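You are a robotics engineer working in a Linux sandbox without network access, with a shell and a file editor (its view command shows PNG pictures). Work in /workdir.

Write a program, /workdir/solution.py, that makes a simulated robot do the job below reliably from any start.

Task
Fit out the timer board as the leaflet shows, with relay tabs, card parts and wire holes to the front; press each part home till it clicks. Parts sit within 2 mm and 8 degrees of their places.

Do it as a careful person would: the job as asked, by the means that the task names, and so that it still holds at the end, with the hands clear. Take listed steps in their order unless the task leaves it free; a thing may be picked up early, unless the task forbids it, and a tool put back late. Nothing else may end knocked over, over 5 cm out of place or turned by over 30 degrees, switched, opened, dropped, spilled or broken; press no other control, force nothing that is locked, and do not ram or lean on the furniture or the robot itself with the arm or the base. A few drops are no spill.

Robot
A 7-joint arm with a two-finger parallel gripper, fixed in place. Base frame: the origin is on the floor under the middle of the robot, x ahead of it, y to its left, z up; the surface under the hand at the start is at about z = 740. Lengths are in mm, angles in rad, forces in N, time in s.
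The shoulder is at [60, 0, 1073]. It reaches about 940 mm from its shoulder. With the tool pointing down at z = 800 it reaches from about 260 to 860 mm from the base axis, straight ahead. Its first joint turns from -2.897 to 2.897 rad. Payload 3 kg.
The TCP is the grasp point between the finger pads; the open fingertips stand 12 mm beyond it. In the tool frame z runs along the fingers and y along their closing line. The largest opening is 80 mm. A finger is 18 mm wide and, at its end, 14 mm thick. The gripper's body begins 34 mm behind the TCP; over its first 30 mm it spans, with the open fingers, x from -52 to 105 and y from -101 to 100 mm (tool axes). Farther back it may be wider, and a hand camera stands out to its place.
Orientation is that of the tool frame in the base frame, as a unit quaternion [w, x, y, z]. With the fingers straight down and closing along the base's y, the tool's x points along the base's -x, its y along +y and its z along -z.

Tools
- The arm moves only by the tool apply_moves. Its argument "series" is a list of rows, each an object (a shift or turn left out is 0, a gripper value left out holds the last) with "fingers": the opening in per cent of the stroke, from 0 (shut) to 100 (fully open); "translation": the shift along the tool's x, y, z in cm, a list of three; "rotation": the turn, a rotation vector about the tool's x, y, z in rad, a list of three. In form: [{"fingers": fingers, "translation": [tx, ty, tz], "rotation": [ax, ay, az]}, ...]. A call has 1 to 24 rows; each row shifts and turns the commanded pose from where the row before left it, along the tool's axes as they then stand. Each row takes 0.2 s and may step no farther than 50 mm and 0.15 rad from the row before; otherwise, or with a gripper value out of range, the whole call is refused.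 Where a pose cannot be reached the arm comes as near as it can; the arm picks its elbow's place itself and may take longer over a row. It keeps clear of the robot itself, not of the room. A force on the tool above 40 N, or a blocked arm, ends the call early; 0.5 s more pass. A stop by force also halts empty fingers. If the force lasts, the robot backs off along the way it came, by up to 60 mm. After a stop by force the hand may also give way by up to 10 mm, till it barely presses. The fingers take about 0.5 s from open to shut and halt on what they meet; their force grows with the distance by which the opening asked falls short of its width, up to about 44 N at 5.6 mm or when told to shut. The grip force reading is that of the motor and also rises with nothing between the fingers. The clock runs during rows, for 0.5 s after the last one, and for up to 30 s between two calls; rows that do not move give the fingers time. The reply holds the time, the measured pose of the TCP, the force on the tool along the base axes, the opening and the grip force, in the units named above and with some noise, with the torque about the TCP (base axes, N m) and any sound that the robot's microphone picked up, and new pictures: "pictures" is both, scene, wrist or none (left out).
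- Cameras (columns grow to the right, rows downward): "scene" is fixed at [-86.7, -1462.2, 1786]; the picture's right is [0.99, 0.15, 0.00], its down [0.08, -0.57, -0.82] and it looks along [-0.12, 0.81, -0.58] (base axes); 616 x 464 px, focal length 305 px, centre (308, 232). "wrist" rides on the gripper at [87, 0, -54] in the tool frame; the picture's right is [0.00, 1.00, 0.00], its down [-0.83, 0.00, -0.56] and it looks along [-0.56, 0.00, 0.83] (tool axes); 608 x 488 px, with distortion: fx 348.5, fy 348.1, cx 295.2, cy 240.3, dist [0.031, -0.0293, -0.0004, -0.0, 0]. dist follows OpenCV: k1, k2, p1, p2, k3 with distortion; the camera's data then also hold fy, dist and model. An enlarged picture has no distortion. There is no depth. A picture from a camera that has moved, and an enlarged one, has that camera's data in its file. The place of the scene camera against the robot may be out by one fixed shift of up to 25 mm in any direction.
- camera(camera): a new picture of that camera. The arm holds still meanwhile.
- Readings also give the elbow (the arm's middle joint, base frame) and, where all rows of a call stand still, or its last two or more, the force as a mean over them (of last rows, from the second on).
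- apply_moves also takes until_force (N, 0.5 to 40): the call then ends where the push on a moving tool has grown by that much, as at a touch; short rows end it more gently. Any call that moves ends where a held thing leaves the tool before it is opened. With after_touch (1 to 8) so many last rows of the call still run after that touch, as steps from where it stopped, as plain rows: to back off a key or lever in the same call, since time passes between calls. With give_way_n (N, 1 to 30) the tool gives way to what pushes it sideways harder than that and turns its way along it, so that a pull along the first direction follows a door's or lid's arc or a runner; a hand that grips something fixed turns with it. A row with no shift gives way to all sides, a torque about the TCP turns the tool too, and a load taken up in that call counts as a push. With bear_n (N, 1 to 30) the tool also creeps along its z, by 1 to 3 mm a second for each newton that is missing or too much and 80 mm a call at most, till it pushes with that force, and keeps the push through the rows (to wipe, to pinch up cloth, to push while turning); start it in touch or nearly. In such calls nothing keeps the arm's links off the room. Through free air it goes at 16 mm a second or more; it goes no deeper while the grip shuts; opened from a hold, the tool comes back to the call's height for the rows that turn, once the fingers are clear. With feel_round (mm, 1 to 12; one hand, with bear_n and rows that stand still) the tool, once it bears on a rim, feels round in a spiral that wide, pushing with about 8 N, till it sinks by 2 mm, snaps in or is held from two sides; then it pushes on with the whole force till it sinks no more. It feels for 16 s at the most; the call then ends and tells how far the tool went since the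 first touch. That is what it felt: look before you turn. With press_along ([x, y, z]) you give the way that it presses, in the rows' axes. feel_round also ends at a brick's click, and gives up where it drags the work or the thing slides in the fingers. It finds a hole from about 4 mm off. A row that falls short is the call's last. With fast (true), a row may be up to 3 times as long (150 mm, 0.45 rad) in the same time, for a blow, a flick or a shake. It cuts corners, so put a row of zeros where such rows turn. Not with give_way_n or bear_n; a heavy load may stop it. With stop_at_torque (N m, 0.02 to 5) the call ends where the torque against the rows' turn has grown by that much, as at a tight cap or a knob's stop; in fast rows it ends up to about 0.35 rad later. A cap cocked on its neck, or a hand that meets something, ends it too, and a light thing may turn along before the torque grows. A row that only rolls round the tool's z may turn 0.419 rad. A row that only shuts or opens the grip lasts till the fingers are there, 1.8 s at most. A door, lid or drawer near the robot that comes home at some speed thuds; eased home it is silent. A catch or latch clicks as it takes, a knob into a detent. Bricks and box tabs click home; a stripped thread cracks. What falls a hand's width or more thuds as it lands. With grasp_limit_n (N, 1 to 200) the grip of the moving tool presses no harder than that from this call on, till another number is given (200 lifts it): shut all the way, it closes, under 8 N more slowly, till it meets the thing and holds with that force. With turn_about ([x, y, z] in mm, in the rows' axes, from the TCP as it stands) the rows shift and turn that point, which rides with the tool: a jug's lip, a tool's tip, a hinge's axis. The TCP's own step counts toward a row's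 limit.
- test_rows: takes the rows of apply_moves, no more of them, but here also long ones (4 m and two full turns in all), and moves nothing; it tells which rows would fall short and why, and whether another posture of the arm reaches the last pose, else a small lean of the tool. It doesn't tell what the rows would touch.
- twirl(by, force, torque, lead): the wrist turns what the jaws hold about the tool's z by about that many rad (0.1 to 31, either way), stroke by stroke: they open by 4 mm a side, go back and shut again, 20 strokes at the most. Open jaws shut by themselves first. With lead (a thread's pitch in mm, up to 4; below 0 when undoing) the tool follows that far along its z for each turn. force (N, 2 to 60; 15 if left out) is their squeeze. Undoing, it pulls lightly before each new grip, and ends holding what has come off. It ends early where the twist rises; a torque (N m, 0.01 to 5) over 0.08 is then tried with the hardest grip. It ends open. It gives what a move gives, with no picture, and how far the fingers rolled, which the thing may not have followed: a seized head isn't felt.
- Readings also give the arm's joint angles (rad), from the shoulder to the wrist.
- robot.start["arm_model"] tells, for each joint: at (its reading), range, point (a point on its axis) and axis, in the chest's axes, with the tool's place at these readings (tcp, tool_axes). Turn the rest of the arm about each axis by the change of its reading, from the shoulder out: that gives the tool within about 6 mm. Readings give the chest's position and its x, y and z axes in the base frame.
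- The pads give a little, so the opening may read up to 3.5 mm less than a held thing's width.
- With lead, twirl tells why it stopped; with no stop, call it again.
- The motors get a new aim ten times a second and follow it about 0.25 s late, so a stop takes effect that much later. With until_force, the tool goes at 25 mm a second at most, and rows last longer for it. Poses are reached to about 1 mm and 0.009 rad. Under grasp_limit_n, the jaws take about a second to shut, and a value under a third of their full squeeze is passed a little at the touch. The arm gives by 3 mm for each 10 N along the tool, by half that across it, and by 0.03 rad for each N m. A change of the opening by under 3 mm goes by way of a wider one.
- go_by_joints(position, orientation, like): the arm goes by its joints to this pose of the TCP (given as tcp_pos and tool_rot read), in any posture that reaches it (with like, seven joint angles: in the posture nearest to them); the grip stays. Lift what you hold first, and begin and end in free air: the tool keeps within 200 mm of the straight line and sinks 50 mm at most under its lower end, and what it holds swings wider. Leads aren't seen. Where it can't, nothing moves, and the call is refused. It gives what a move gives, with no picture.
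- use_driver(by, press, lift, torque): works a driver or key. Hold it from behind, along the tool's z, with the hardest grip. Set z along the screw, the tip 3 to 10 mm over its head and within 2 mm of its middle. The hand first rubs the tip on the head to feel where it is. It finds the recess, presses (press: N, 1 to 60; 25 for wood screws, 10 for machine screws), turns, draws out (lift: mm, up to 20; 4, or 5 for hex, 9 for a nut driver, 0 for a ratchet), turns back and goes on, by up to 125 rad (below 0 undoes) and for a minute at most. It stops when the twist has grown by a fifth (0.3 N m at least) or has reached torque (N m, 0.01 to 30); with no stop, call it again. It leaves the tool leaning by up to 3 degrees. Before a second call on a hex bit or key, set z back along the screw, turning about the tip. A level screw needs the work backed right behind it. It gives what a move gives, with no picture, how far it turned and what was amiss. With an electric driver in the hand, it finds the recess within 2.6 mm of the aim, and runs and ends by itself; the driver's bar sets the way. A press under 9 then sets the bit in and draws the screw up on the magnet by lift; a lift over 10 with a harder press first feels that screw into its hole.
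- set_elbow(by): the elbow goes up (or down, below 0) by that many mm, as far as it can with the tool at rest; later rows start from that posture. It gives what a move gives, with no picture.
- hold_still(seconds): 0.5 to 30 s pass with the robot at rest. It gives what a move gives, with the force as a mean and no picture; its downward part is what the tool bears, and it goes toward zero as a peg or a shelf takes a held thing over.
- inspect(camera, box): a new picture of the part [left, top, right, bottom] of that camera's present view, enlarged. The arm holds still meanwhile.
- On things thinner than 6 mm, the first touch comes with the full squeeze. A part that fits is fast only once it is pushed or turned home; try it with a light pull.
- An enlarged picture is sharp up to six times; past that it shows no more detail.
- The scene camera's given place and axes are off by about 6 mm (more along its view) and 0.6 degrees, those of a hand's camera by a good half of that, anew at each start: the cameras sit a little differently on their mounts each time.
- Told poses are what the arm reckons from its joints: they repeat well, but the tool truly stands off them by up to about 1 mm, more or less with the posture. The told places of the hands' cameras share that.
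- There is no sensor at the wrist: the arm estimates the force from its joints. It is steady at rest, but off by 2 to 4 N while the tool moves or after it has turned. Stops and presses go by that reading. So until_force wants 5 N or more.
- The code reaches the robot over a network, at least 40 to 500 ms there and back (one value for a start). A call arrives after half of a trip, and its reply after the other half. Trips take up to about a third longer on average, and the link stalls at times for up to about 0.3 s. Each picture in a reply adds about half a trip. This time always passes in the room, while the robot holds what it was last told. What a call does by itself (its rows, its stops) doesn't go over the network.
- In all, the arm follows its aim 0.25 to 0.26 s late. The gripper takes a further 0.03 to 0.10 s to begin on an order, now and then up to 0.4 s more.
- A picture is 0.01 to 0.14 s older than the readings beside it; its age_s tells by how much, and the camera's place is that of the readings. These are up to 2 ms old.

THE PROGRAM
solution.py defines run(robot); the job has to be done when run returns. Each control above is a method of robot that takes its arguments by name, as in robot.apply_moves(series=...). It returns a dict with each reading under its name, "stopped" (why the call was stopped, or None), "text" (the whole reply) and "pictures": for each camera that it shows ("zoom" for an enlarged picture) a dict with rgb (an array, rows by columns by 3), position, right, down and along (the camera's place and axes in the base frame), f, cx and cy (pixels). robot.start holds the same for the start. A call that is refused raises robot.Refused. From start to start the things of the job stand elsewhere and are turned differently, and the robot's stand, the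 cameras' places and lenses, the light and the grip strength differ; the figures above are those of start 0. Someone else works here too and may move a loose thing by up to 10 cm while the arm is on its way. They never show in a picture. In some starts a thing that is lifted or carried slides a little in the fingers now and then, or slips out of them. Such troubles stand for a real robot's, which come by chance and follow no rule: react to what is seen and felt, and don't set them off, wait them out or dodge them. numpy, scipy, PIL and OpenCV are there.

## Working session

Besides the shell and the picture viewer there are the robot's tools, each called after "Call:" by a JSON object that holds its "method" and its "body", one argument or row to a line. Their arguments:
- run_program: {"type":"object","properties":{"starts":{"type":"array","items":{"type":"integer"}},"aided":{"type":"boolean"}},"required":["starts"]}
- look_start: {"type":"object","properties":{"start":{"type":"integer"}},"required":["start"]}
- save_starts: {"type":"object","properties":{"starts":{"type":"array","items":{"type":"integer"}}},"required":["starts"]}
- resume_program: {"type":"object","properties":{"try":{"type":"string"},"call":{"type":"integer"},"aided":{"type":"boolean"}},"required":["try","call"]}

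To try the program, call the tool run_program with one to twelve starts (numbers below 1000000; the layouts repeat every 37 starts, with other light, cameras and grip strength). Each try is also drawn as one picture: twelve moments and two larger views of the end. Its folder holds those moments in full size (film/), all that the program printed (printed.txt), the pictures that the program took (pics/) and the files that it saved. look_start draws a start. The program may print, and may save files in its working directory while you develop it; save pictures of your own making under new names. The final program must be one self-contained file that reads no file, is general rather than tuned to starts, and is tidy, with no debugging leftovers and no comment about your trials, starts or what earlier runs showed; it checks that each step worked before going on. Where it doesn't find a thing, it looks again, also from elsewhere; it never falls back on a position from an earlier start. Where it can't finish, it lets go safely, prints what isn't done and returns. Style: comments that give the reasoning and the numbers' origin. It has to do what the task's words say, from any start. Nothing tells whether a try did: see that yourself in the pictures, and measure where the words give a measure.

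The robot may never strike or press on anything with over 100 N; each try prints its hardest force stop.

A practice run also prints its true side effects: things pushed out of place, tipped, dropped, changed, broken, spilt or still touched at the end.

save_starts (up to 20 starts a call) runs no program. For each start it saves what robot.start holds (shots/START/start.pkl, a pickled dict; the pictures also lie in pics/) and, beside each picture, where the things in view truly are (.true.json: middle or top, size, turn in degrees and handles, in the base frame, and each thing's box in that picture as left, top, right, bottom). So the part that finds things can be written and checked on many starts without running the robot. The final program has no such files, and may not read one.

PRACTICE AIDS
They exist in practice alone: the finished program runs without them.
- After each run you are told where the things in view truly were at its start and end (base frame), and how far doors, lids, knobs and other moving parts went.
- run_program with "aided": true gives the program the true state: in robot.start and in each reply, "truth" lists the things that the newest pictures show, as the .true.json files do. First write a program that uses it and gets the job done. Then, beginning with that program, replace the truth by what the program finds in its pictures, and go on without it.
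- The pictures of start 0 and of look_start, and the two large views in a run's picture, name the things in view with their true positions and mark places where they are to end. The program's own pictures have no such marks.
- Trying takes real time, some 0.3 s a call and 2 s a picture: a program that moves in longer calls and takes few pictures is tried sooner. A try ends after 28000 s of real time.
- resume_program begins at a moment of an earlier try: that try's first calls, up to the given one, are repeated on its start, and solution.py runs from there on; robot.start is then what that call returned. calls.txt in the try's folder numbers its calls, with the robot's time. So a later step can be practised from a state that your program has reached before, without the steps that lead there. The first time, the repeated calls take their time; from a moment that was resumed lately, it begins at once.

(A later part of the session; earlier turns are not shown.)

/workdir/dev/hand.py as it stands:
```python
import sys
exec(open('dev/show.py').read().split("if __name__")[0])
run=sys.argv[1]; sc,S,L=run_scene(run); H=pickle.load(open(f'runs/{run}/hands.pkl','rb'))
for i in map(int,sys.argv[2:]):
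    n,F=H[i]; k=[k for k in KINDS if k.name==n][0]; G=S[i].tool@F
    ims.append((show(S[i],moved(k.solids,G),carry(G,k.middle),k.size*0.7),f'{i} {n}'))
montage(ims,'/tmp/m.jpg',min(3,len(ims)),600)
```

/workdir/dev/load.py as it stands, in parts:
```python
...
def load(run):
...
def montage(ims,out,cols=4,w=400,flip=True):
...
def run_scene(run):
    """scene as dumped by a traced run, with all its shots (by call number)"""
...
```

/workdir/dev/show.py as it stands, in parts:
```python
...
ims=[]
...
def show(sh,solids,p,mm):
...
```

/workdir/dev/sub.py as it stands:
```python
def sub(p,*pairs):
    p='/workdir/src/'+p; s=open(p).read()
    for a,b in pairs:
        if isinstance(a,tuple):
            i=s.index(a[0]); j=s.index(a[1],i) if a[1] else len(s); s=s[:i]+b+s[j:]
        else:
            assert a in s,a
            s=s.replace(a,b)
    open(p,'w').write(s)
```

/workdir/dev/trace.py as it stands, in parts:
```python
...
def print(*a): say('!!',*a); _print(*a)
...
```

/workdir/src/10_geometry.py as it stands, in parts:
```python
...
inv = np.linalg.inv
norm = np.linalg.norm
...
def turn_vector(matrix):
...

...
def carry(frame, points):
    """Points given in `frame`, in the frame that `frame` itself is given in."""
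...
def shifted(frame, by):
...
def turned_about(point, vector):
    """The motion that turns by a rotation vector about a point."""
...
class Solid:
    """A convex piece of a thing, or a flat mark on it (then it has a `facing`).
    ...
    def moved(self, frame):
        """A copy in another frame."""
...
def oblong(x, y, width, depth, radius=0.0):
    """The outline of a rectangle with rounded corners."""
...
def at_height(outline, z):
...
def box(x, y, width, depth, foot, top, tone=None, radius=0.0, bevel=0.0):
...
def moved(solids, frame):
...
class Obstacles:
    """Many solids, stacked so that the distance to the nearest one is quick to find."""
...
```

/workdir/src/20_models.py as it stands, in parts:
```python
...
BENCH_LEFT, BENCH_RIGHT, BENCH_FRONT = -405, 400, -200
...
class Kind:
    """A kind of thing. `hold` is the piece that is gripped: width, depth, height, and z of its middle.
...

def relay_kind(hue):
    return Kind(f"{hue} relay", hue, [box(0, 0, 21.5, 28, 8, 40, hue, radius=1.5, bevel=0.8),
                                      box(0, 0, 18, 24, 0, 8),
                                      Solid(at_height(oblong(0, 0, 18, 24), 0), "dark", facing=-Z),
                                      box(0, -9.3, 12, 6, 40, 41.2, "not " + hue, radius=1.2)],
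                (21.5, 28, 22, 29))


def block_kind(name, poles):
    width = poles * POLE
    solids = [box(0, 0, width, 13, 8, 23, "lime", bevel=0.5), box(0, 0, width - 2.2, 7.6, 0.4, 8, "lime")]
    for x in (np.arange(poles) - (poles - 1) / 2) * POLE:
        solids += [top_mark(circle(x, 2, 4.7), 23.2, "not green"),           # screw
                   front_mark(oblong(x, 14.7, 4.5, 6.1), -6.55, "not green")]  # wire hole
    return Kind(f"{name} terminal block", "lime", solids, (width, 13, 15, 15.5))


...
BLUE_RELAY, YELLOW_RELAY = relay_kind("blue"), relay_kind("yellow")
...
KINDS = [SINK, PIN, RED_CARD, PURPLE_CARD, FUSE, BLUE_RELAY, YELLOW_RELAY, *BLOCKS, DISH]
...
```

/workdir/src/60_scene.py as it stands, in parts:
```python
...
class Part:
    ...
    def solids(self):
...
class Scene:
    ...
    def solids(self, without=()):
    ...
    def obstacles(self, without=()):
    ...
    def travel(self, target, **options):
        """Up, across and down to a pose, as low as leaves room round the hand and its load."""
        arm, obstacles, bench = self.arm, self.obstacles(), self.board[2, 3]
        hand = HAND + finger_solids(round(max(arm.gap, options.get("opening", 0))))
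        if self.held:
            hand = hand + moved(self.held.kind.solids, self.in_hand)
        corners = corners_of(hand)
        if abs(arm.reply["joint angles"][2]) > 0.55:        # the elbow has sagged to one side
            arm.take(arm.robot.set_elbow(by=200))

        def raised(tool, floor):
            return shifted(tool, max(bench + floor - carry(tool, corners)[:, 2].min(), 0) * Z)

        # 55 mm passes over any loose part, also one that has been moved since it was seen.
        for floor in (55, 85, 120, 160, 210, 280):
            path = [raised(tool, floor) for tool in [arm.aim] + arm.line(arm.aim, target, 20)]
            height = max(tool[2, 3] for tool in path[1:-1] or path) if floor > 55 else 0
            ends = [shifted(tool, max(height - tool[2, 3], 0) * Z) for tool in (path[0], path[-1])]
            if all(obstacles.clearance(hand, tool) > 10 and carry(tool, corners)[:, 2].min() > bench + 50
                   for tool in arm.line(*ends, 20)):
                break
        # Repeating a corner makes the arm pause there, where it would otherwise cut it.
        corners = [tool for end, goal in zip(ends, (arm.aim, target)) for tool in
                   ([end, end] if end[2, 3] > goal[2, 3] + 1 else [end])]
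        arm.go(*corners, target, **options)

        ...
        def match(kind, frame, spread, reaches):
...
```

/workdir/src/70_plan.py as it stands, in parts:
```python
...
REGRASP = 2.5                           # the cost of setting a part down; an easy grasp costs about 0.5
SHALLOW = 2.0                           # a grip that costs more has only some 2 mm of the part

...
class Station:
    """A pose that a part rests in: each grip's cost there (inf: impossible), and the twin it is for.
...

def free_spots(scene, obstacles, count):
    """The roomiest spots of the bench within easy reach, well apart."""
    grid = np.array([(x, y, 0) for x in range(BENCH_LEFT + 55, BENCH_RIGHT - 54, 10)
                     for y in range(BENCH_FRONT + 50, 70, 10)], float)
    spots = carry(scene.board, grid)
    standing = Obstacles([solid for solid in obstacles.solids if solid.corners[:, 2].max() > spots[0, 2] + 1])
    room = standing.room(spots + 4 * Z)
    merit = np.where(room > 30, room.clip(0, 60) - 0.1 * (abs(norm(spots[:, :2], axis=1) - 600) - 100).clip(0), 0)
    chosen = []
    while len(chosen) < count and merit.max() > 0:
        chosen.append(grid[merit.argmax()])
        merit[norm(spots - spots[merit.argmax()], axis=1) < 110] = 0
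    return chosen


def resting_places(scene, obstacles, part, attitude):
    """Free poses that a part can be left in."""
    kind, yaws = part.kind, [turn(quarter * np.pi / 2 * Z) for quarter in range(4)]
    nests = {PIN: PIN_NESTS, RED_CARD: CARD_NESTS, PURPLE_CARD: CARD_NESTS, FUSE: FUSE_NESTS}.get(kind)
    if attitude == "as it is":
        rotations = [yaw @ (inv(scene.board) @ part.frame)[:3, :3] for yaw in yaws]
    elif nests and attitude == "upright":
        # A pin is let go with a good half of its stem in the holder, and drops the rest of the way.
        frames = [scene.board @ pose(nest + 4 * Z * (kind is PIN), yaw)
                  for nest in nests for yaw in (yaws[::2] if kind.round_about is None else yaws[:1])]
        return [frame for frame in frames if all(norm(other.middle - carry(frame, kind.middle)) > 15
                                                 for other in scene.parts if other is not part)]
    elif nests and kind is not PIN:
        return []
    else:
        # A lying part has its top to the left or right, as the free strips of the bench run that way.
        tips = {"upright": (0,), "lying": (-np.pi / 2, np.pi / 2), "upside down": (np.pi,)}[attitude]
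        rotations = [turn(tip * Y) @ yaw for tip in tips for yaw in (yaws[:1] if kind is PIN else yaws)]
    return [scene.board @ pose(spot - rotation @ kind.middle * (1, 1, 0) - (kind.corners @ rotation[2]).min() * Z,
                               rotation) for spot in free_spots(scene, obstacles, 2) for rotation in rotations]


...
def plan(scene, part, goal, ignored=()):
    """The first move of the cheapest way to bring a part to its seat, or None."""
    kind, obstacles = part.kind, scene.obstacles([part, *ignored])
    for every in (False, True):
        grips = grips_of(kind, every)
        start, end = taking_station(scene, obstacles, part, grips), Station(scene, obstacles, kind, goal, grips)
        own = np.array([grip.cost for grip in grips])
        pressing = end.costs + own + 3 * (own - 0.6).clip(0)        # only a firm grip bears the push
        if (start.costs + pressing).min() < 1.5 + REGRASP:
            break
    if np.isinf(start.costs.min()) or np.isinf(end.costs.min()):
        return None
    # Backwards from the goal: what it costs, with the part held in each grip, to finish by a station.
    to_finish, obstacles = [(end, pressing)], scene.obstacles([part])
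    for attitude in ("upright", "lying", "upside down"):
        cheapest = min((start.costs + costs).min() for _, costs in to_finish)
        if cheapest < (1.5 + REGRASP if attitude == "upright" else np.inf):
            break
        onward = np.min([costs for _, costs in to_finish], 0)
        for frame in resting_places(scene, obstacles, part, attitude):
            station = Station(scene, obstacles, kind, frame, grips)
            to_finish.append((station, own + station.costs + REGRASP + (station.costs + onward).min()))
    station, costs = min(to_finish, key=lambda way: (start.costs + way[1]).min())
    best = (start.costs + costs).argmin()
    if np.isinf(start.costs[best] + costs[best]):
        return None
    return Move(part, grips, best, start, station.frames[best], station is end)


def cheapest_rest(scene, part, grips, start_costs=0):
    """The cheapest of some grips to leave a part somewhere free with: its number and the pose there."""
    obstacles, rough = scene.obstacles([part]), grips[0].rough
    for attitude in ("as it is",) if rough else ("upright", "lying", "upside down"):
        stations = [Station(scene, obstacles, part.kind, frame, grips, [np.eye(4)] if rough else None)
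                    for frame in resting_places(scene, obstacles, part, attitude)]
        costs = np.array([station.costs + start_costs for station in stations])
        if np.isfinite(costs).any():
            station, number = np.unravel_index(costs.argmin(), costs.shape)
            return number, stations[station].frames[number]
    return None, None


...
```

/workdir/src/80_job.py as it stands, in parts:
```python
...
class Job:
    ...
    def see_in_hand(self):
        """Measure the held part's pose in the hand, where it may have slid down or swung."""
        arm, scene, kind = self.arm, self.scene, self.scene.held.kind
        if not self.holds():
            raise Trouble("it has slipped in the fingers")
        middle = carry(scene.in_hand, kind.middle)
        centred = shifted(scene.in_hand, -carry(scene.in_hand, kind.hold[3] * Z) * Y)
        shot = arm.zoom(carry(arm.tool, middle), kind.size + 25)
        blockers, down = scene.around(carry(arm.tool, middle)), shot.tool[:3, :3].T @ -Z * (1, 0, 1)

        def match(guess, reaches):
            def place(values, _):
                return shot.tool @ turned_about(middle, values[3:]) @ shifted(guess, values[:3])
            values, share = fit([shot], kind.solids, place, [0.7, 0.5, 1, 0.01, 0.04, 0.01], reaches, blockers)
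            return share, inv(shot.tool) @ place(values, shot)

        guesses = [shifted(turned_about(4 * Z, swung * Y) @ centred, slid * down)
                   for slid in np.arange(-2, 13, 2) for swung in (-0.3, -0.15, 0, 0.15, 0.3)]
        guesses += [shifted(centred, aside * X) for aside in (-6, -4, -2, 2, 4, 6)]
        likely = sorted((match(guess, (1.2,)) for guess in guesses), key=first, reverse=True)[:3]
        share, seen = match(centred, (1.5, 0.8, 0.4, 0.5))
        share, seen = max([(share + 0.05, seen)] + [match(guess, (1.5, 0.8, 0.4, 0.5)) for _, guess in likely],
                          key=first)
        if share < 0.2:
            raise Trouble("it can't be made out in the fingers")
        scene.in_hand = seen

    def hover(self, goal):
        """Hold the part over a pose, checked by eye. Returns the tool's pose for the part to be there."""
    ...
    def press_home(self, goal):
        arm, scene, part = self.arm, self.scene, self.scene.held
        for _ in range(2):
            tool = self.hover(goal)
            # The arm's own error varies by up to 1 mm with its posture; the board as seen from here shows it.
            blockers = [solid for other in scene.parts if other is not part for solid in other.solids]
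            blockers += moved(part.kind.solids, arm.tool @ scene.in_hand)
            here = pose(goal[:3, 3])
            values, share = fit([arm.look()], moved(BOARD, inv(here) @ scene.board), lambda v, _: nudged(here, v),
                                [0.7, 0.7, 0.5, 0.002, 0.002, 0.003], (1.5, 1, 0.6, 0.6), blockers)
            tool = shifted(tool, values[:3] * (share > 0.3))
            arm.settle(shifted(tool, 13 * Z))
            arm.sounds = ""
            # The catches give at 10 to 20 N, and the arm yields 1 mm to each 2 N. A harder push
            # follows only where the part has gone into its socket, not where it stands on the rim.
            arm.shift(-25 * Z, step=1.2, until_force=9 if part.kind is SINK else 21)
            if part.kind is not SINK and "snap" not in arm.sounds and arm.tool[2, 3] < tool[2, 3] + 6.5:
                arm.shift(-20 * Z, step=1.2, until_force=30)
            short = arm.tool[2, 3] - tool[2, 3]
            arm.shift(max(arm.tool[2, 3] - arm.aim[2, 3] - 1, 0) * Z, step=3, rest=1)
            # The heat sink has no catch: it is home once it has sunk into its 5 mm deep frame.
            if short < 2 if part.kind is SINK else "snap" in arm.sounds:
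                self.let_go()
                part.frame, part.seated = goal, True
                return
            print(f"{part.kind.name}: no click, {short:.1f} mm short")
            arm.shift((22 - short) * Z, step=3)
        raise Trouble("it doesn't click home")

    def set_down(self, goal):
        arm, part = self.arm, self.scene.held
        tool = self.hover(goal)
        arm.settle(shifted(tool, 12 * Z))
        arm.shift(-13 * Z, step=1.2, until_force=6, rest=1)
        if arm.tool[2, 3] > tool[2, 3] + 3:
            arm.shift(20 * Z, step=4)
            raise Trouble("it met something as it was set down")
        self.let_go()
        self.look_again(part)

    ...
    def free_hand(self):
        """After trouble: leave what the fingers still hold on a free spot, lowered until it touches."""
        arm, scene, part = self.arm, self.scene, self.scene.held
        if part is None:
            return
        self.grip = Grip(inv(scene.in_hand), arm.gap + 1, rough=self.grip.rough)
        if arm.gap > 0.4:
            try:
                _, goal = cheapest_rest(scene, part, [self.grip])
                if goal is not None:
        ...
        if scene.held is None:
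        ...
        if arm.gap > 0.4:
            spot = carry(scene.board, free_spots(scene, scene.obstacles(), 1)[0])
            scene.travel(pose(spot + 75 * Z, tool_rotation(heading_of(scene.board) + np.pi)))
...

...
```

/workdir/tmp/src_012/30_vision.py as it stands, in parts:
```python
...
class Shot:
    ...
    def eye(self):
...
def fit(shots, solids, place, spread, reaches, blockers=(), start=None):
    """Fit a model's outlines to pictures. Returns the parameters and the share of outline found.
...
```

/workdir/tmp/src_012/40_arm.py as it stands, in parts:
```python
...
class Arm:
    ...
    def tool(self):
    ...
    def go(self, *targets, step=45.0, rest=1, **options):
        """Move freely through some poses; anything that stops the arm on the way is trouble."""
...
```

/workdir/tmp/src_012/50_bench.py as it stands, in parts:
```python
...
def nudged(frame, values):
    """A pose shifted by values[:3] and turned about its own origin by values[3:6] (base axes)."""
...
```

View /tmp/m.jpg

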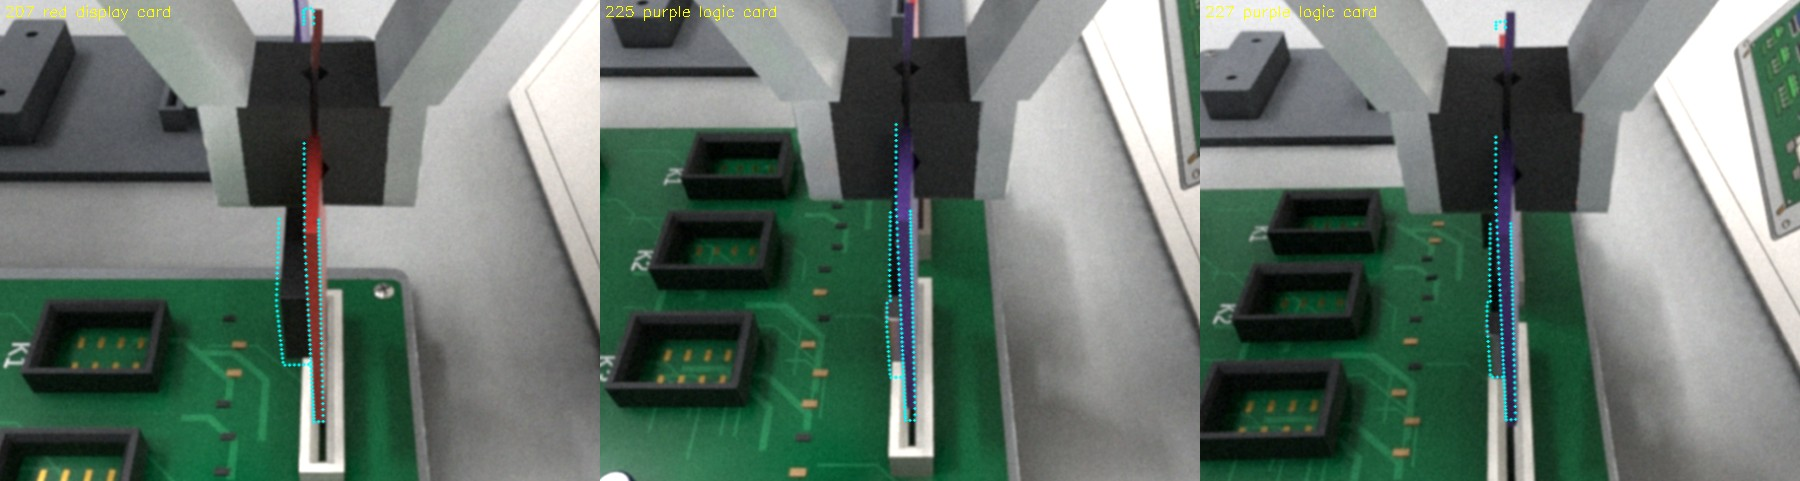

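```bash
cd /workdir && cp -r src tmp/src_017 && cat > /tmp/e.py <<'E'
exec(open('/workdir/dev/sub.py').read())
sub('80_job.py',
(("        def match(guess, reaches):","        if share < 0.2:"),
'''        def match(guess, reaches):
            """The pads leave it a shift along their faces and a swing; a change has to earn its keep."""
            def place(values, _=None):
                return shot.tool @ turned_about(middle, values[3] * Y) @ shifted(guess, values[:3])
            values, share = fit([shot], kind.solids, place, [0.7, 0.5, 1, 0.03], reaches, blockers)
            seen = inv(shot.tool) @ place(values)
            shift, swung = carry(seen, kind.middle) - middle, norm(turn_vector(seen @ inv(centred)))
            doubt = min(0.02 * norm(shift), 0.05) + 0.03 * abs(np.cross(shift, down)[1]) + swung
            return share - min(doubt, 0.2), seen

        guesses = [shifted(turned_about(4 * Z, swung * Y) @ centred, slid * down)
                   for slid in np.arange(-2, 13, 2) for swung in (-0.3, -0.15, 0, 0.15, 0.3)]
        guesses += [shifted(centred, aside * X) for aside in (-6, -4, -2, 2, 4, 6)]
        likely = sorted((match(guess, (1.2,)) for guess in guesses), key=first, reverse=True)[:4]
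        share, seen = max((match(guess, (1.5, 0.8, 0.4, 0.5)) for _, guess in [(0, centred)] + likely), key=first)
'''),
("        if share < 0.2:","        if share < 0.15:"),
("        for _ in range(2):\n            tool = self.hover(goal)","        for hardest in (30, 36):\n            tool = self.hover(goal)"),
("arm.shift(-20 * Z, step=1.2, until_force=30)","arm.shift(-22 * Z, step=1.2, until_force=hardest)"),
("        if arm.tool[2, 3] > tool[2, 3] + 3:\n","        if arm.tool[2, 3] > tool[2, 3] + 6:\n"),
("free_spots(scene, scene.obstacles(), 1)[0]","free_spots(scene, scene.obstacles(), arm.tool[:3, 3])[0]"),
)
sub('70_plan.py',
(("def free_spots(","def resting_places("),
'''def free_spots(scene, obstacles, near):
    """Three roomy spots of the bench, well apart: off its edges, in easy reach and not far from a point."""
    grid = np.array([(x, y, 0) for x in range(BENCH_LEFT + 55, BENCH_RIGHT - 54, 5)
                     for y in range(BENCH_FRONT + 55, 70, 5)], float)
    spots = carry(scene.board, grid)
    standing = Obstacles([solid for solid in obstacles.solids if solid.corners[:, 2].max() > spots[0, 2] + 1])
    room = standing.room(spots + 4 * Z)
    inland = np.min([grid[:, 0] - BENCH_LEFT, BENCH_RIGHT - grid[:, 0], grid[:, 1] - BENCH_FRONT], 0)
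    merit = (room.clip(0, 50) + 0.6 * inland.clip(0, 80) - 0.03 * norm(spots - near, axis=1)
             - 0.1 * (abs(norm(spots[:, :2], axis=1) - 600) - 100).clip(0)) * (room > 30)
    chosen = []
    while len(chosen) < 3 and merit.max() > 0:
        chosen.append(grid[merit.argmax()])
        merit[norm(spots - spots[merit.argmax()], axis=1) < 130] = 0
    return chosen


'''),
("free_spots(scene, obstacles, 2)","free_spots(scene, obstacles, part.middle)"),
("            to_finish.append((station, own + station.costs + REGRASP + (station.costs + onward).min()))",
 "            detour = REGRASP + CARRY * (norm((frame - part.frame)[:3, 3]) + norm((frame - goal)[:3, 3]))\n"
 "            to_finish.append((station, own + station.costs + detour + (station.costs + onward).min()))"),
(("        stations = [Station(scene, obstacles, part.kind, frame, grips, [np.eye(4)] if rough else None)","        if np.isfinite(costs).any():"),
'''        frames = resting_places(scene, obstacles, part, attitude)
        stations = [Station(scene, obstacles, part.kind, frame, grips, [np.eye(4)] if rough else None)
                    for frame in frames]
        costs = np.array([station.costs + start_costs + CARRY * (1 + 3 * rough) * norm((frame - part.frame)[:3, 3])
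                          for station, frame in zip(stations, frames)])
'''),
("SHALLOW = 2.0 ","CARRY = 0.001                           # the cost of each mm that it is carried on a detour\nSHALLOW = 2.0 "),
)
sub('60_scene.py',
("        arm.go(*corners, target, **options)","        # A load goes at 100 mm/s, so that it doesn't fly far if it slips.\n        arm.go(*corners, target, step=20 if self.held else 45, **options)"),
)
E
python3 /tmp/e.py && cat > dev/handtest.py <<'E'
exec(open('dev/load.py').read())
import re
np.set_printoptions(precision=1)
for run in sys.argv[1:]:
    sc,S,L=run_scene(run); H=pickle.load(open(f'runs/{run}/hands.pkl','rb'))
    for line in open(f'runs/{run}/trace.txt'):
        m=re.match(r'\[(\d+)\]\s+in hand \[(.*?)\] \[(.*?)\] \[(.*?)\]',line)
        if not m: continue
        i=int(m[1]); n,F=H[i]; k=[k for k in KINDS if k.name==n][0]
        d=np.array(m[3].split(),float); r=np.radians(np.array(m[4].split(),float))
        mid=carry(F,k.middle); prior=shifted(turned_about(mid,-r)@F,-d)
        j=Job.__new__(Job); j.scene=sc; j.holds=lambda:True
        class A: tool=S[i].tool; zoom=staticmethod(lambda *a:S[i])
        j.arm=A; parts=sc.parts; sc.parts=[]; sc.held=Part(k,F); sc.in_hand=prior
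        try: j.see_in_hand()
        except Trouble as e: print(run,i,n,e); continue
        d2=carry(sc.in_hand,k.middle)-carry(prior,k.middle); r2=np.degrees(turn_vector(sc.in_hand@inv(prior)))
        if norm(d-d2)>0.7 or abs(r2[1]-np.degrees(r[1]))>1.5 or norm(d2)>1.8 or abs(r2[1])>2.5: print(run,i,n,m[2],'old',d,np.degrees(r),'new',d2,r2)
E
(T=550 ./py dev/handtest.py 017_start{2,3,5,9,10,11} > /tmp/a.txt & T=550 ./py dev/handtest.py 017_start{13,15,19,20,22,23} > /tmp/b.txt; wait); cat /tmp/a.txt /tmp/b.txt
```

```text
017_start2 237 yellow relay 0.3, 0.89, 0.85, 0.73 old [ 0.4 -0.1  8.5] [ 0.8 -0.5 -0.2] new [ 0.4 -0.1  8.5] [ 0.  -0.9 -0. ]
017_start2 314 blue relay 0.93, 0.92, 0.92, 0.92 old [ 0.1 -0.  -0.8] [ 0.2 -1.2  0.6] new [-0.5  0.4  0. ] [-0.  -0.1 -0. ]
017_start5 263 fuse 0.94, 0.94, 0.82, 0.83 old [ 1.4  0.2 -1.2] [-0.   0.1  0.1] new [ 1.4  0.2 -1.2] [-0.   0.1  0. ]
017_start5 370 medium terminal block 0.67, 0.67, 0.66, 0.68 old [-0.6  0.2  2.2] [-0.1 -0.3  0. ] new [-0.1  0.2  1.8] [ 0. -0.  0.]
017_start9 135 red display card 0.62, 0.74, 0.71, 0.73 old [ 0.2 -0.1  3.5] [0.1 0.3 0.1] new [ 0.2 -0.   3.5] [0.  0.2 0. ]
017_start9 179 fuse 0.87, 0.89, 0.87, 0.88 old [ 0.7  0.  -1.2] [-0.   0.3 -0.1] new [-0.1 -0.  -0.6] [ 0.  -0.4  0. ]
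017_start9 203 fuse 0.9, 0.92, 0.9, 0.82 old [ 0.8 -0.1 -1.1] [-0.   0.6 -0.2] new [-0.2 -0.1 -0.5] [ 0.  -0.1  0. ]
017_start10 235 fuse 0.95, 0.95, 0.88, 0.88 old [ 1.   0.3 -1.2] [-0.   0.3 -0. ] new [-0.1  0.3 -0.4] [ 0.  -0.6 -0. ]
017_start10 447 medium terminal block 0.53, 0.53, 0.52, 0.52 old [-0.2  0.4  0.5] [ 0.1 -0.4  0.1] new [0.5 0.4 0.1] [ 0.  -0.1 -0. ]
017_start10 467 long terminal block 0.55, 0.55, 0.54, 0.51 old [0.2 0.4 1.8] [ 0.3 -0.2  0. ] new [0.  0.4 2. ] [ 0.  0. -0.]
017_start11 166 purple logic card 0.62, 0.62, 0.66, 0.62 old [0.3 0.7 0.3] [-0.2 -0.4 -0.9] new [-0.2  0.3 -0.1] [ 0.  -0.3  0. ]
017_start11 185 fuse 0.88, 0.88, 0.78, 0.9 old [ 0.8  0.2 -0.8] [-0.   0.1 -0. ] new [-0.4  0.2  0.2] [ 0. -1. -0.]
017_start13 83 medium terminal block 0.21, 0.53, 0.49, 0.47 old [ 1.8 -0.4  5.6] [-0.1  8.  -0.1] new [ 0.6 -0.4  5.4] [0.  0.3 0. ]
017_start13 187 purple logic card 0.66, 0.59, 0.66, 0.66 old [ 0.  -0.2  0.2] [-0.2 -0.9 -0.1] new [ 0.4 -0.3 -0.5] [ 0.  -1.1 -0. ]
017_start13 362 blue relay 0.59, 0.6, 0.6, 0.73 old [ 0.1 -0.5 -0.9] [-0.1 -8.4  0.1] new [-0.1 -0.5 -0.6] [ 0.  -8.1 -0. ]
017_start15 222 fuse 0.87, 0.87, 0.8, 0.87 old [ 0.3  0.1 -0.6] [-0.   0.2 -0. ] new [-0.3  0.1 -0.2] [ 0.  -0.2  0. ]
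017_start15 266 blue relay 0.62, 0.63, 0.62, 0.57 old [0.3 0.  2.1] [ 0.  -0.1 -0. ] new [ 0.3 -0.   2.1] [ 0. -0.  0.]
017_start19 207 red display card 0.62, 0.62, 0.61, 0.58 old [-0.2  0.5  0.5] [-0.4 -1.3 -1.7] new [-0.  -0.4  0.3] [-0.  -0.2  0. ]
017_start19 225 purple logic card 0.48, 0.48, 0.54, 0.53 old [2.9 0.4 0.4] [-0.3  6.1 -1.7] new [ 0.  -0.4  0.4] [-0.  -0.5 -0. ]
017_start19 227 purple logic card 0.4, 0.46, 0.49, 0.48 old [-3.8  0.2  0.2] [ 0.1 -0.7 -0.1] new [ 0.1 -0.   0.4] [-0.  -0.6 -0. ]
017_start19 249 fuse 0.81, 0.81, 0.78, 0.62 old [ 0.7 -0.4 -0.7] [ 0.  -0.1  0.1] new [ 0.2 -0.4 -0.1] [0.  0.5 0. ]
017_start20 320 short terminal block 0.33, 0.29, 0.27, 0.31 old [0.7 0.2 1.1] [-0.  -1.6  0. ] new [0.  0.2 1.8] [ 0.  -0.5 -0. ]
017_start22 377 medium terminal block 0.3, 0.57, 0.53, 0.47 old [ 0.3 -0.   3. ] [-0.1 -0.7 -0.2] new [ 0.3 -0.   3. ] [ 0.  -0.7 -0. ]
017_start23 184 fuse 0.87, 0.87, 0.87, 0.83 old [ 0.8  0.1 -1.2] [-0.  -0.2 -0.1] new [ 0.   0.  -0.7] [-0.  -0.9 -0. ]
017_start23 364 long terminal block 0.66, 0.66, 0.66, 0.42 old [-1.1  0.1  0.7] [-0.1 -0.3  0.4] new [-0.3  0.1  0.2] [ 0.   0.1 -0. ]
```

```bash
cd /workdir && ./py dev/hand.py 017_start13 83 362 364
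```

```text
(no output)
```

View /tmp/m.jpg

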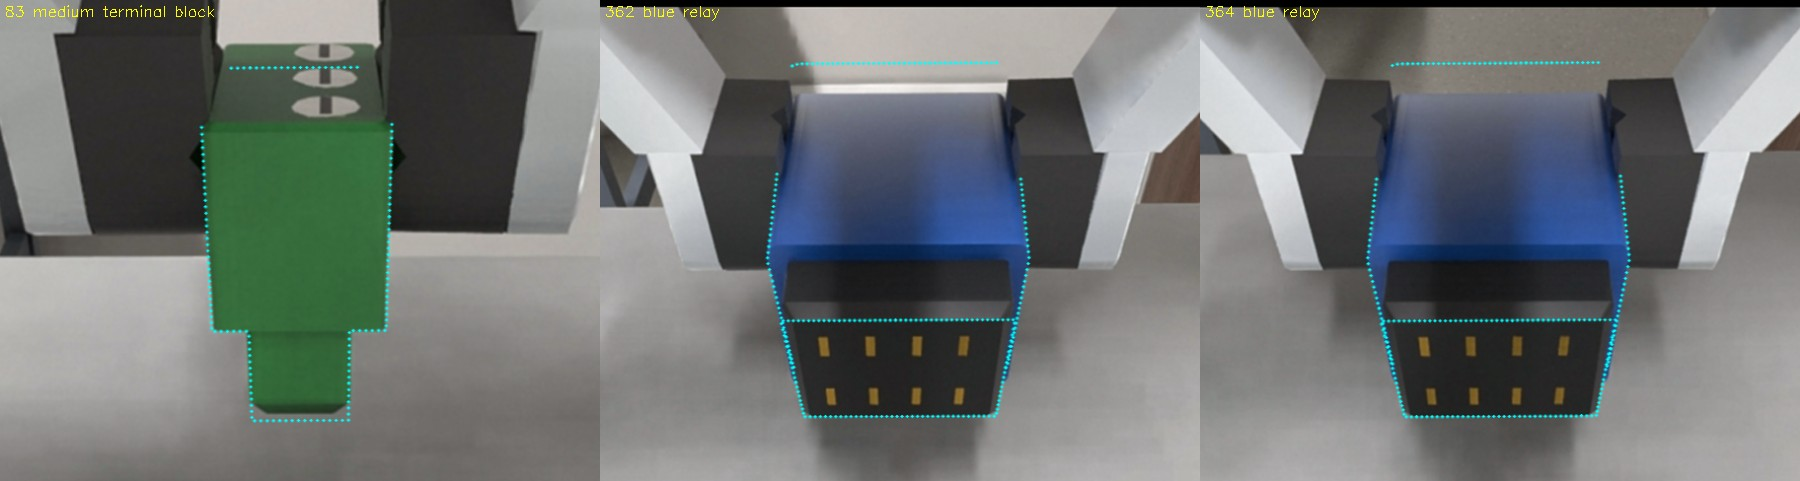

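```bash
cd /workdir && sed -n 95,185p src/10_geometry.py && cat > /tmp/t.py <<'E'
exec(open('dev/show.py').read().split("if __name__")[0])
run='017_start13'; sc,S,L=run_scene(run); H=pickle.load(open(f'runs/{run}/hands.pkl','rb'))
n,F=H[362]; k=BLUE_RELAY; mid=carry(F,k.middle); prior=shifted(turned_about(mid,np.radians([0,8.4,0]))@F,-np.array([0.1,0,-0.9]))
G=S[362].tool@prior
for c,h in ((1.0,2),(1.3,2),(1.6,2.5)):
    foot=Solid(np.vstack([at_height(oblong(0,0,18-2*c,24-2*c),0),at_height(oblong(0,0,18,24),h),at_height(oblong(0,0,18,24),8)]),'dark')
    sol=[k.solids[0],foot,Solid(at_height(oblong(0,0,18-2*c,24-2*c),0),'dark',facing=-Z)]
    v,sh=fit([S[362]],sol,lambda v,_:nudged(G,np.r_[v,0,0,0]),[1,1,1],(1.5,.8,.4,.5)); print(v,sh)
    ims.append(show(S[362],moved(sol,nudged(G,np.r_[v,0,0,0])),carry(G,k.middle),k.size*0.6))
montage(ims,'/tmp/m.jpg',3,600)
E
./py /tmp/t.py
```

```text
def oblong(x, y, width, depth, radius=0.0):
    """The outline of a rectangle with rounded corners."""
    angles = np.linspace(0, np.pi / 2, 4) if radius else np.zeros(1)
    return np.array([(x + sx * (width / 2 - radius + radius * np.cos(a)),
                      y + sy * (depth / 2 - radius + radius * np.sin(a)))
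                     for sx in (-1, 1) for sy in (-1, 1) for a in angles])


def circle(x, y, diameter):
    angles = np.arange(24) * np.pi / 12
    return np.c_[x + diameter / 2 * np.cos(angles), y + diameter / 2 * np.sin(angles)]


def at_height(outline, z):
    return np.c_[outline, np.full(len(outline), z)]


def box(x, y, width, depth, foot, top, tone=None, radius=0.0, bevel=0.0):
    rings = [at_height(oblong(x, y, width, depth, radius), z) for z in (foot, top - bevel)]
    if bevel:
        inner = oblong(x, y, width - 2 * bevel, depth - 2 * bevel, max(radius - bevel, 0))
        rings.append(at_height(inner, top))
    return Solid(np.vstack(rings), tone)


def turned_piece(profile, tone=None):
    """A round piece about an upright axis, from (z, diameter) pairs."""
    return Solid(np.vstack([at_height(circle(0, 0, d), z) for z, d in profile]), tone)


def top_mark(outline, z, tone):
    return Solid(at_height(outline, z), tone, facing=Z)


def front_mark(outline, y, tone):
    return Solid(at_height(outline, y)[:, [0, 2, 1]], tone, facing=-Y)


def end_mark(outline, x, tone):
    return Solid(at_height(outline, x)[:, [2, 0, 1]], tone, facing=np.sign(x) * X)


def moved(solids, frame):
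    return [solid.moved(frame) for solid in solids]


def corners_of(solids):
    return np.vstack([solid.corners for solid in solids])


class Obstacles:
    """Many solids, stacked so that the distance to the nearest one is quick to find."""

    def __init__(self, solids):
        self.solids = [solid for solid in solids if solid.opaque]
        self.planes = np.vstack([solid.planes for solid in self.solids])
        self.corners = corners_of(self.solids)
        self.first_plane = np.cumsum([0] + [len(solid.planes) for solid in self.solids[:-1]])
        self.first_corner = np.cumsum([0] + [len(solid.corners) for solid in self.solids[:-1]])

    def room(self, points):
        """How far each point is from the nearest obstacle, at least."""
        heights = np.asarray(points) @ self.planes[:, :3].T + self.planes[:, 3]
        return np.maximum.reduceat(heights, self.first_plane, axis=1).min(1)

    def clearance(self, solids, frame, shifts=(0, 0, 0)):
        """How far solids, given in `frame`, are from the nearest obstacle at least, for each shift.

        Two convex pieces are at least as far apart as one of them is outside a face of the other.
        """
        corners, planes, least = carry(inv(frame), self.corners), self.planes @ frame, np.inf
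        heights = shifts @ planes[:, :3].T + planes[:, 3]
        for solid in solids:
            if solid.opaque:
                normals = solid.planes[:, :3].T
                theirs = (solid.corners @ planes[:, :3].T).min(0) + heights
                own = (np.minimum.reduceat(corners @ normals, self.first_corner)
                       + (solid.planes[:, 3] - shifts @ normals)[..., None, :])
                gaps = np.maximum(np.maximum.reduceat(theirs, self.first_plane, axis=-1), own.max(-1))
                least = np.minimum(least, gaps.min(-1))
        return least

    def near(self, point, radius):
        return Obstacles([solid for solid in self.solids if np.max(solid.planes @ np.r_[point, 1]) < radius])

    def hide(self, eye, point):
        """Whether something stands in the last 100 mm of a line of sight."""
        steps = np.arange(3, 100, 1.5)[:, None]
        return self.room(point + steps * (eye - point) / norm(eye - point)).min() < 0.5
[ 0.412 -0.458 -0.652] 0.6564289071457667
[ 0.509 -0.552 -0.779] 0.7556978394334939
[ 0.488 -0.54  -1.187] 0.750846653022977
```

View /tmp/m.jpg

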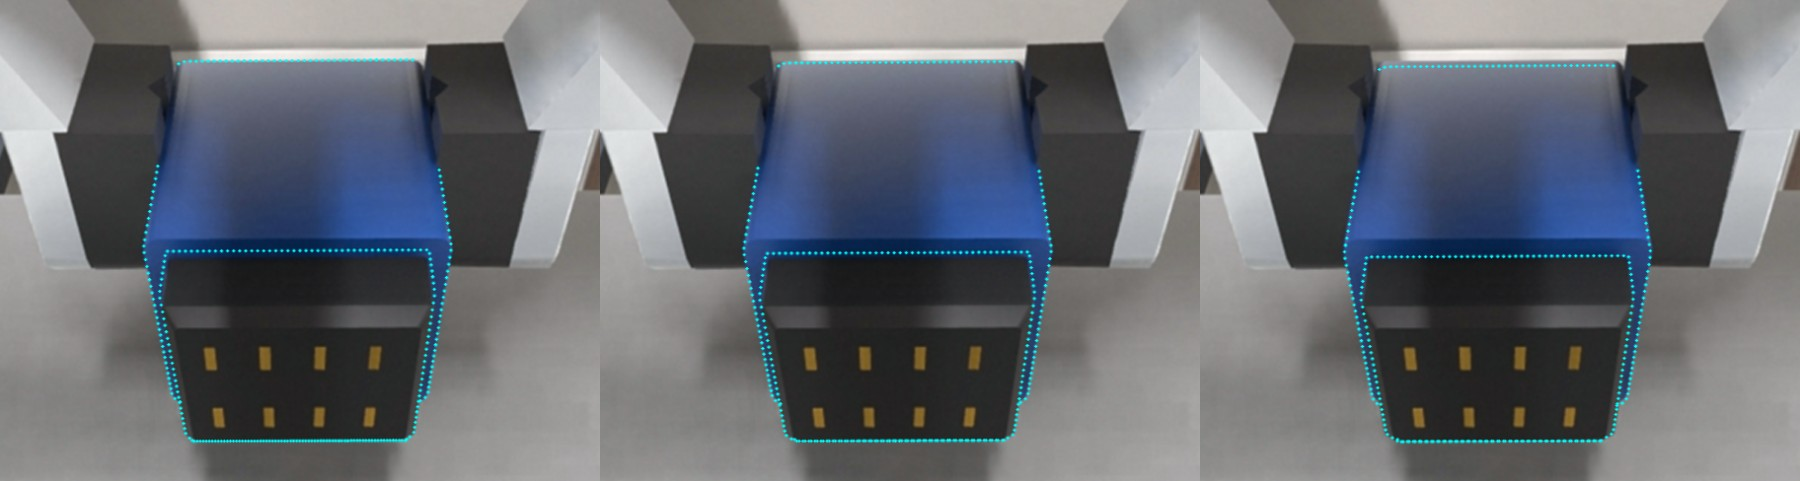

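```bash
cd /workdir && cat > /tmp/e.py <<'E'
exec(open('/workdir/dev/sub.py').read())
sub('20_models.py',
(("def relay_kind(hue):","def block_kind("),
'''def relay_kind(hue):
    sole = at_height(oblong(0, 0, 15.4, 21.4), 0)           # of its chamfered black foot
    solids = [box(0, 0, 21.5, 28, 8, 40, hue, radius=1.5, bevel=0.8),
              Solid(np.vstack([sole, box(0, 0, 18, 24, 2, 8).corners])), Solid(sole, "dark", facing=-Z),
              box(0, -9.3, 12, 6, 40, 41.2, "not " + hue, radius=1.2)]      # the tab
    return Kind(f"{hue} relay", hue, solids, (21.5, 28, 22, 29))


'''))
E
python3 /tmp/e.py && ./py dev/handtest.py 017_start13 017_start10 | grep relay; cat dev/plantest.py; ./build
```

```text
017_start13 362 blue relay 0.59, 0.6, 0.6, 0.73 old [ 0.1 -0.5 -0.9] [-0.1 -8.4  0.1] new [ 0.8 -0.5  0.5] [-0.  -1.7 -0. ]
017_start13 364 blue relay 0.74, 0.66, 0.74, 0.64 old [ 0.  0. -0.] [-0.  -0.1 -0.1] new [ 0.6 -0.   1.5] [-0.   6.8  0. ]
017_start13 370 blue relay 0.74, 0.65, 0.74, 0.66 old [ 0.  0. -0.] [-0.1 -0.  -0.1] new [ 0.6 -0.   1.5] [-0.  7.  0.]
exec(open('dev/load.py').read())
class R: pass
def truth_scene(s):
    r=R(); r.start=pickle.load(open(f'shots/{s}/start.pkl','rb')); a=Arm(r)
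    t=json.load(open(f'shots/{s}/pics/000_scene.true.json'))['things']+json.load(open(f'shots/{s}/pics/000_wrist.true.json'))['things']
    T=list({(x['name'],tuple(x['centre'])):x for x in t}.values())
    c=[x for x in T if 'red disp' in x['name']][0]; board=pose((*c['centre'][:2],740),turn(Z*np.radians(c['yaw'])))@pose((235,6,0))
    sc=Scene.__new__(Scene); sc.arm=a; sc.parts=[]; sc.held=None; sc.mishaps=[]; sc.board=board; sc.leaflet=board@pose((0,125,0))
    for x in T:
        if x['name']=='leaflet': sc.leaflet=pose((*x['centre'][:2],740),turn(Z*np.radians(x['yaw'])))@pose((0,-94,0))
        k=[k for k in KINDS if k.name.split()[0] in x['name'] and k.name.split()[-1] in x['name'] or (k is DISH and 'ball' in x['name'])]
        if not k: continue
        k=k[0]; Rm=turn(Z*np.radians(x['yaw'])); tilt=x.get('tilt',0)
        if k is FUSE: F=board@pose(min(FUSE_NESTS,key=lambda n:norm(carry(board,n)-x['centre'])))
        elif 'card' in k.name: F=board@pose(CARD_NESTS[k is PURPLE_CARD],turn(.06*X))
        else:
            if k is not DISH and tilt>3: Rm=Rm@turn(np.radians(tilt)*(Y if k is BLOCKS[1] and s==7 or tilt<30 else X))
            F=pose(x['centre'],Rm)@pose(-k.middle); F[2,3]+=x['foot_top_z'][0]-carry(F,k.corners)[:,2].min() if k is not DISH else 740-F[2,3]
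        sc.parts.append(Part(k,levelled(k,F)))
    return snap(sc)
def snap(sc):
    for p in sc.parts:
        if sc.is_stuck(p): x,y,_=carry(inv(sc.board)@p.frame,17*Z); p.frame=sc.board@pose((x,y,STUCK_FOOT))
    return sc
def desc(sc,F): G=inv(sc.board)@F; return f"{G[:3,3].round()} tilt {np.degrees(angle_between(G[:3,2],Z)):.0f}"
def lean(F): return round(np.degrees(angle_between(F[:3,2],-Z)))
def simulate(sc,s,verbose=False):
    job=Job.__new__(Job); job.scene=sc; job.arm=sc.arm; sc.survey=lambda a:[]; sc.take_stock=lambda s:None
    steps=list(STEPS); t0=time.time()
    while steps:
        kind=steps[0][0]
        for n in range(8):
            t=time.time(); job.surveys=4
            if not sc.loose(kind): print(s,kind.name,'absent') if hasattr(sc,'real') else 0; break
            was=[desc(sc,p.frame) for p in sc.loose(kind)]
            m=job.next_move(steps)
            if m is None: print(s,kind.name,was,'FAIL',round(time.time()-t),flush=True); sc.parts.remove(sc.loose(kind)[0]); break
            part=m.part
            if verbose or m.route is not None or m.grip.cost>.7 or not m.final or time.time()-t>8: print(s,f'[{kind.name}]' if kind is not part.kind else '',part.kind.name,desc(sc,part.frame),'->','home' if m.final else desc(sc,m.end),'ROUGH'*m.grip.rough+(f'SLIDE {len(m.route)} {carry(inv(sc.board),m.route[-1]).round()}' if m.route is not None else ''),f'own {m.grip.cost:.1f} leans',lean(m.start@m.grip.tool),lean(m.end@m.grip.tool),m.grip.tool[:3,3].round(1),f'{time.time()-t:.0f}s',flush=True)
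            part.frame=m.end
            if m.final: part.seated=True; break
            if part.kind is PIN and part.frame[2,2]>.9: part.frame=shifted(part.frame,-4*Z)
            part.frame=levelled(part.kind,part.frame); part.stays_free=False
        else: print(s,kind.name,'LOOP')
        steps.pop(0)
    print(s,'total',round(time.time()-t0))
def real_scene(f):
    d=pickle.load(open(f,'rb')); r=R(); r.start=pickle.load(open('shots/0/start.pkl','rb'))
    sc=Scene.__new__(Scene); sc.arm=Arm(r); sc.held=None; sc.mishaps=[]; sc.board=d['board']; sc.leaflet=d['leaflet']; sc.real=1
    sc.parts=[Part([k for k in KINDS if k.name==n][0],F) for n,F in d['parts']]
    return snap(sc)
def any_scene(s): return real_scene(f'scenes/{s}.pkl') if os.path.exists(f'scenes/{s}.pkl') else truth_scene(s)
if __name__=='__main__':
    for s in map(int,sys.argv[1:]): simulate(any_scene(s),s)
```

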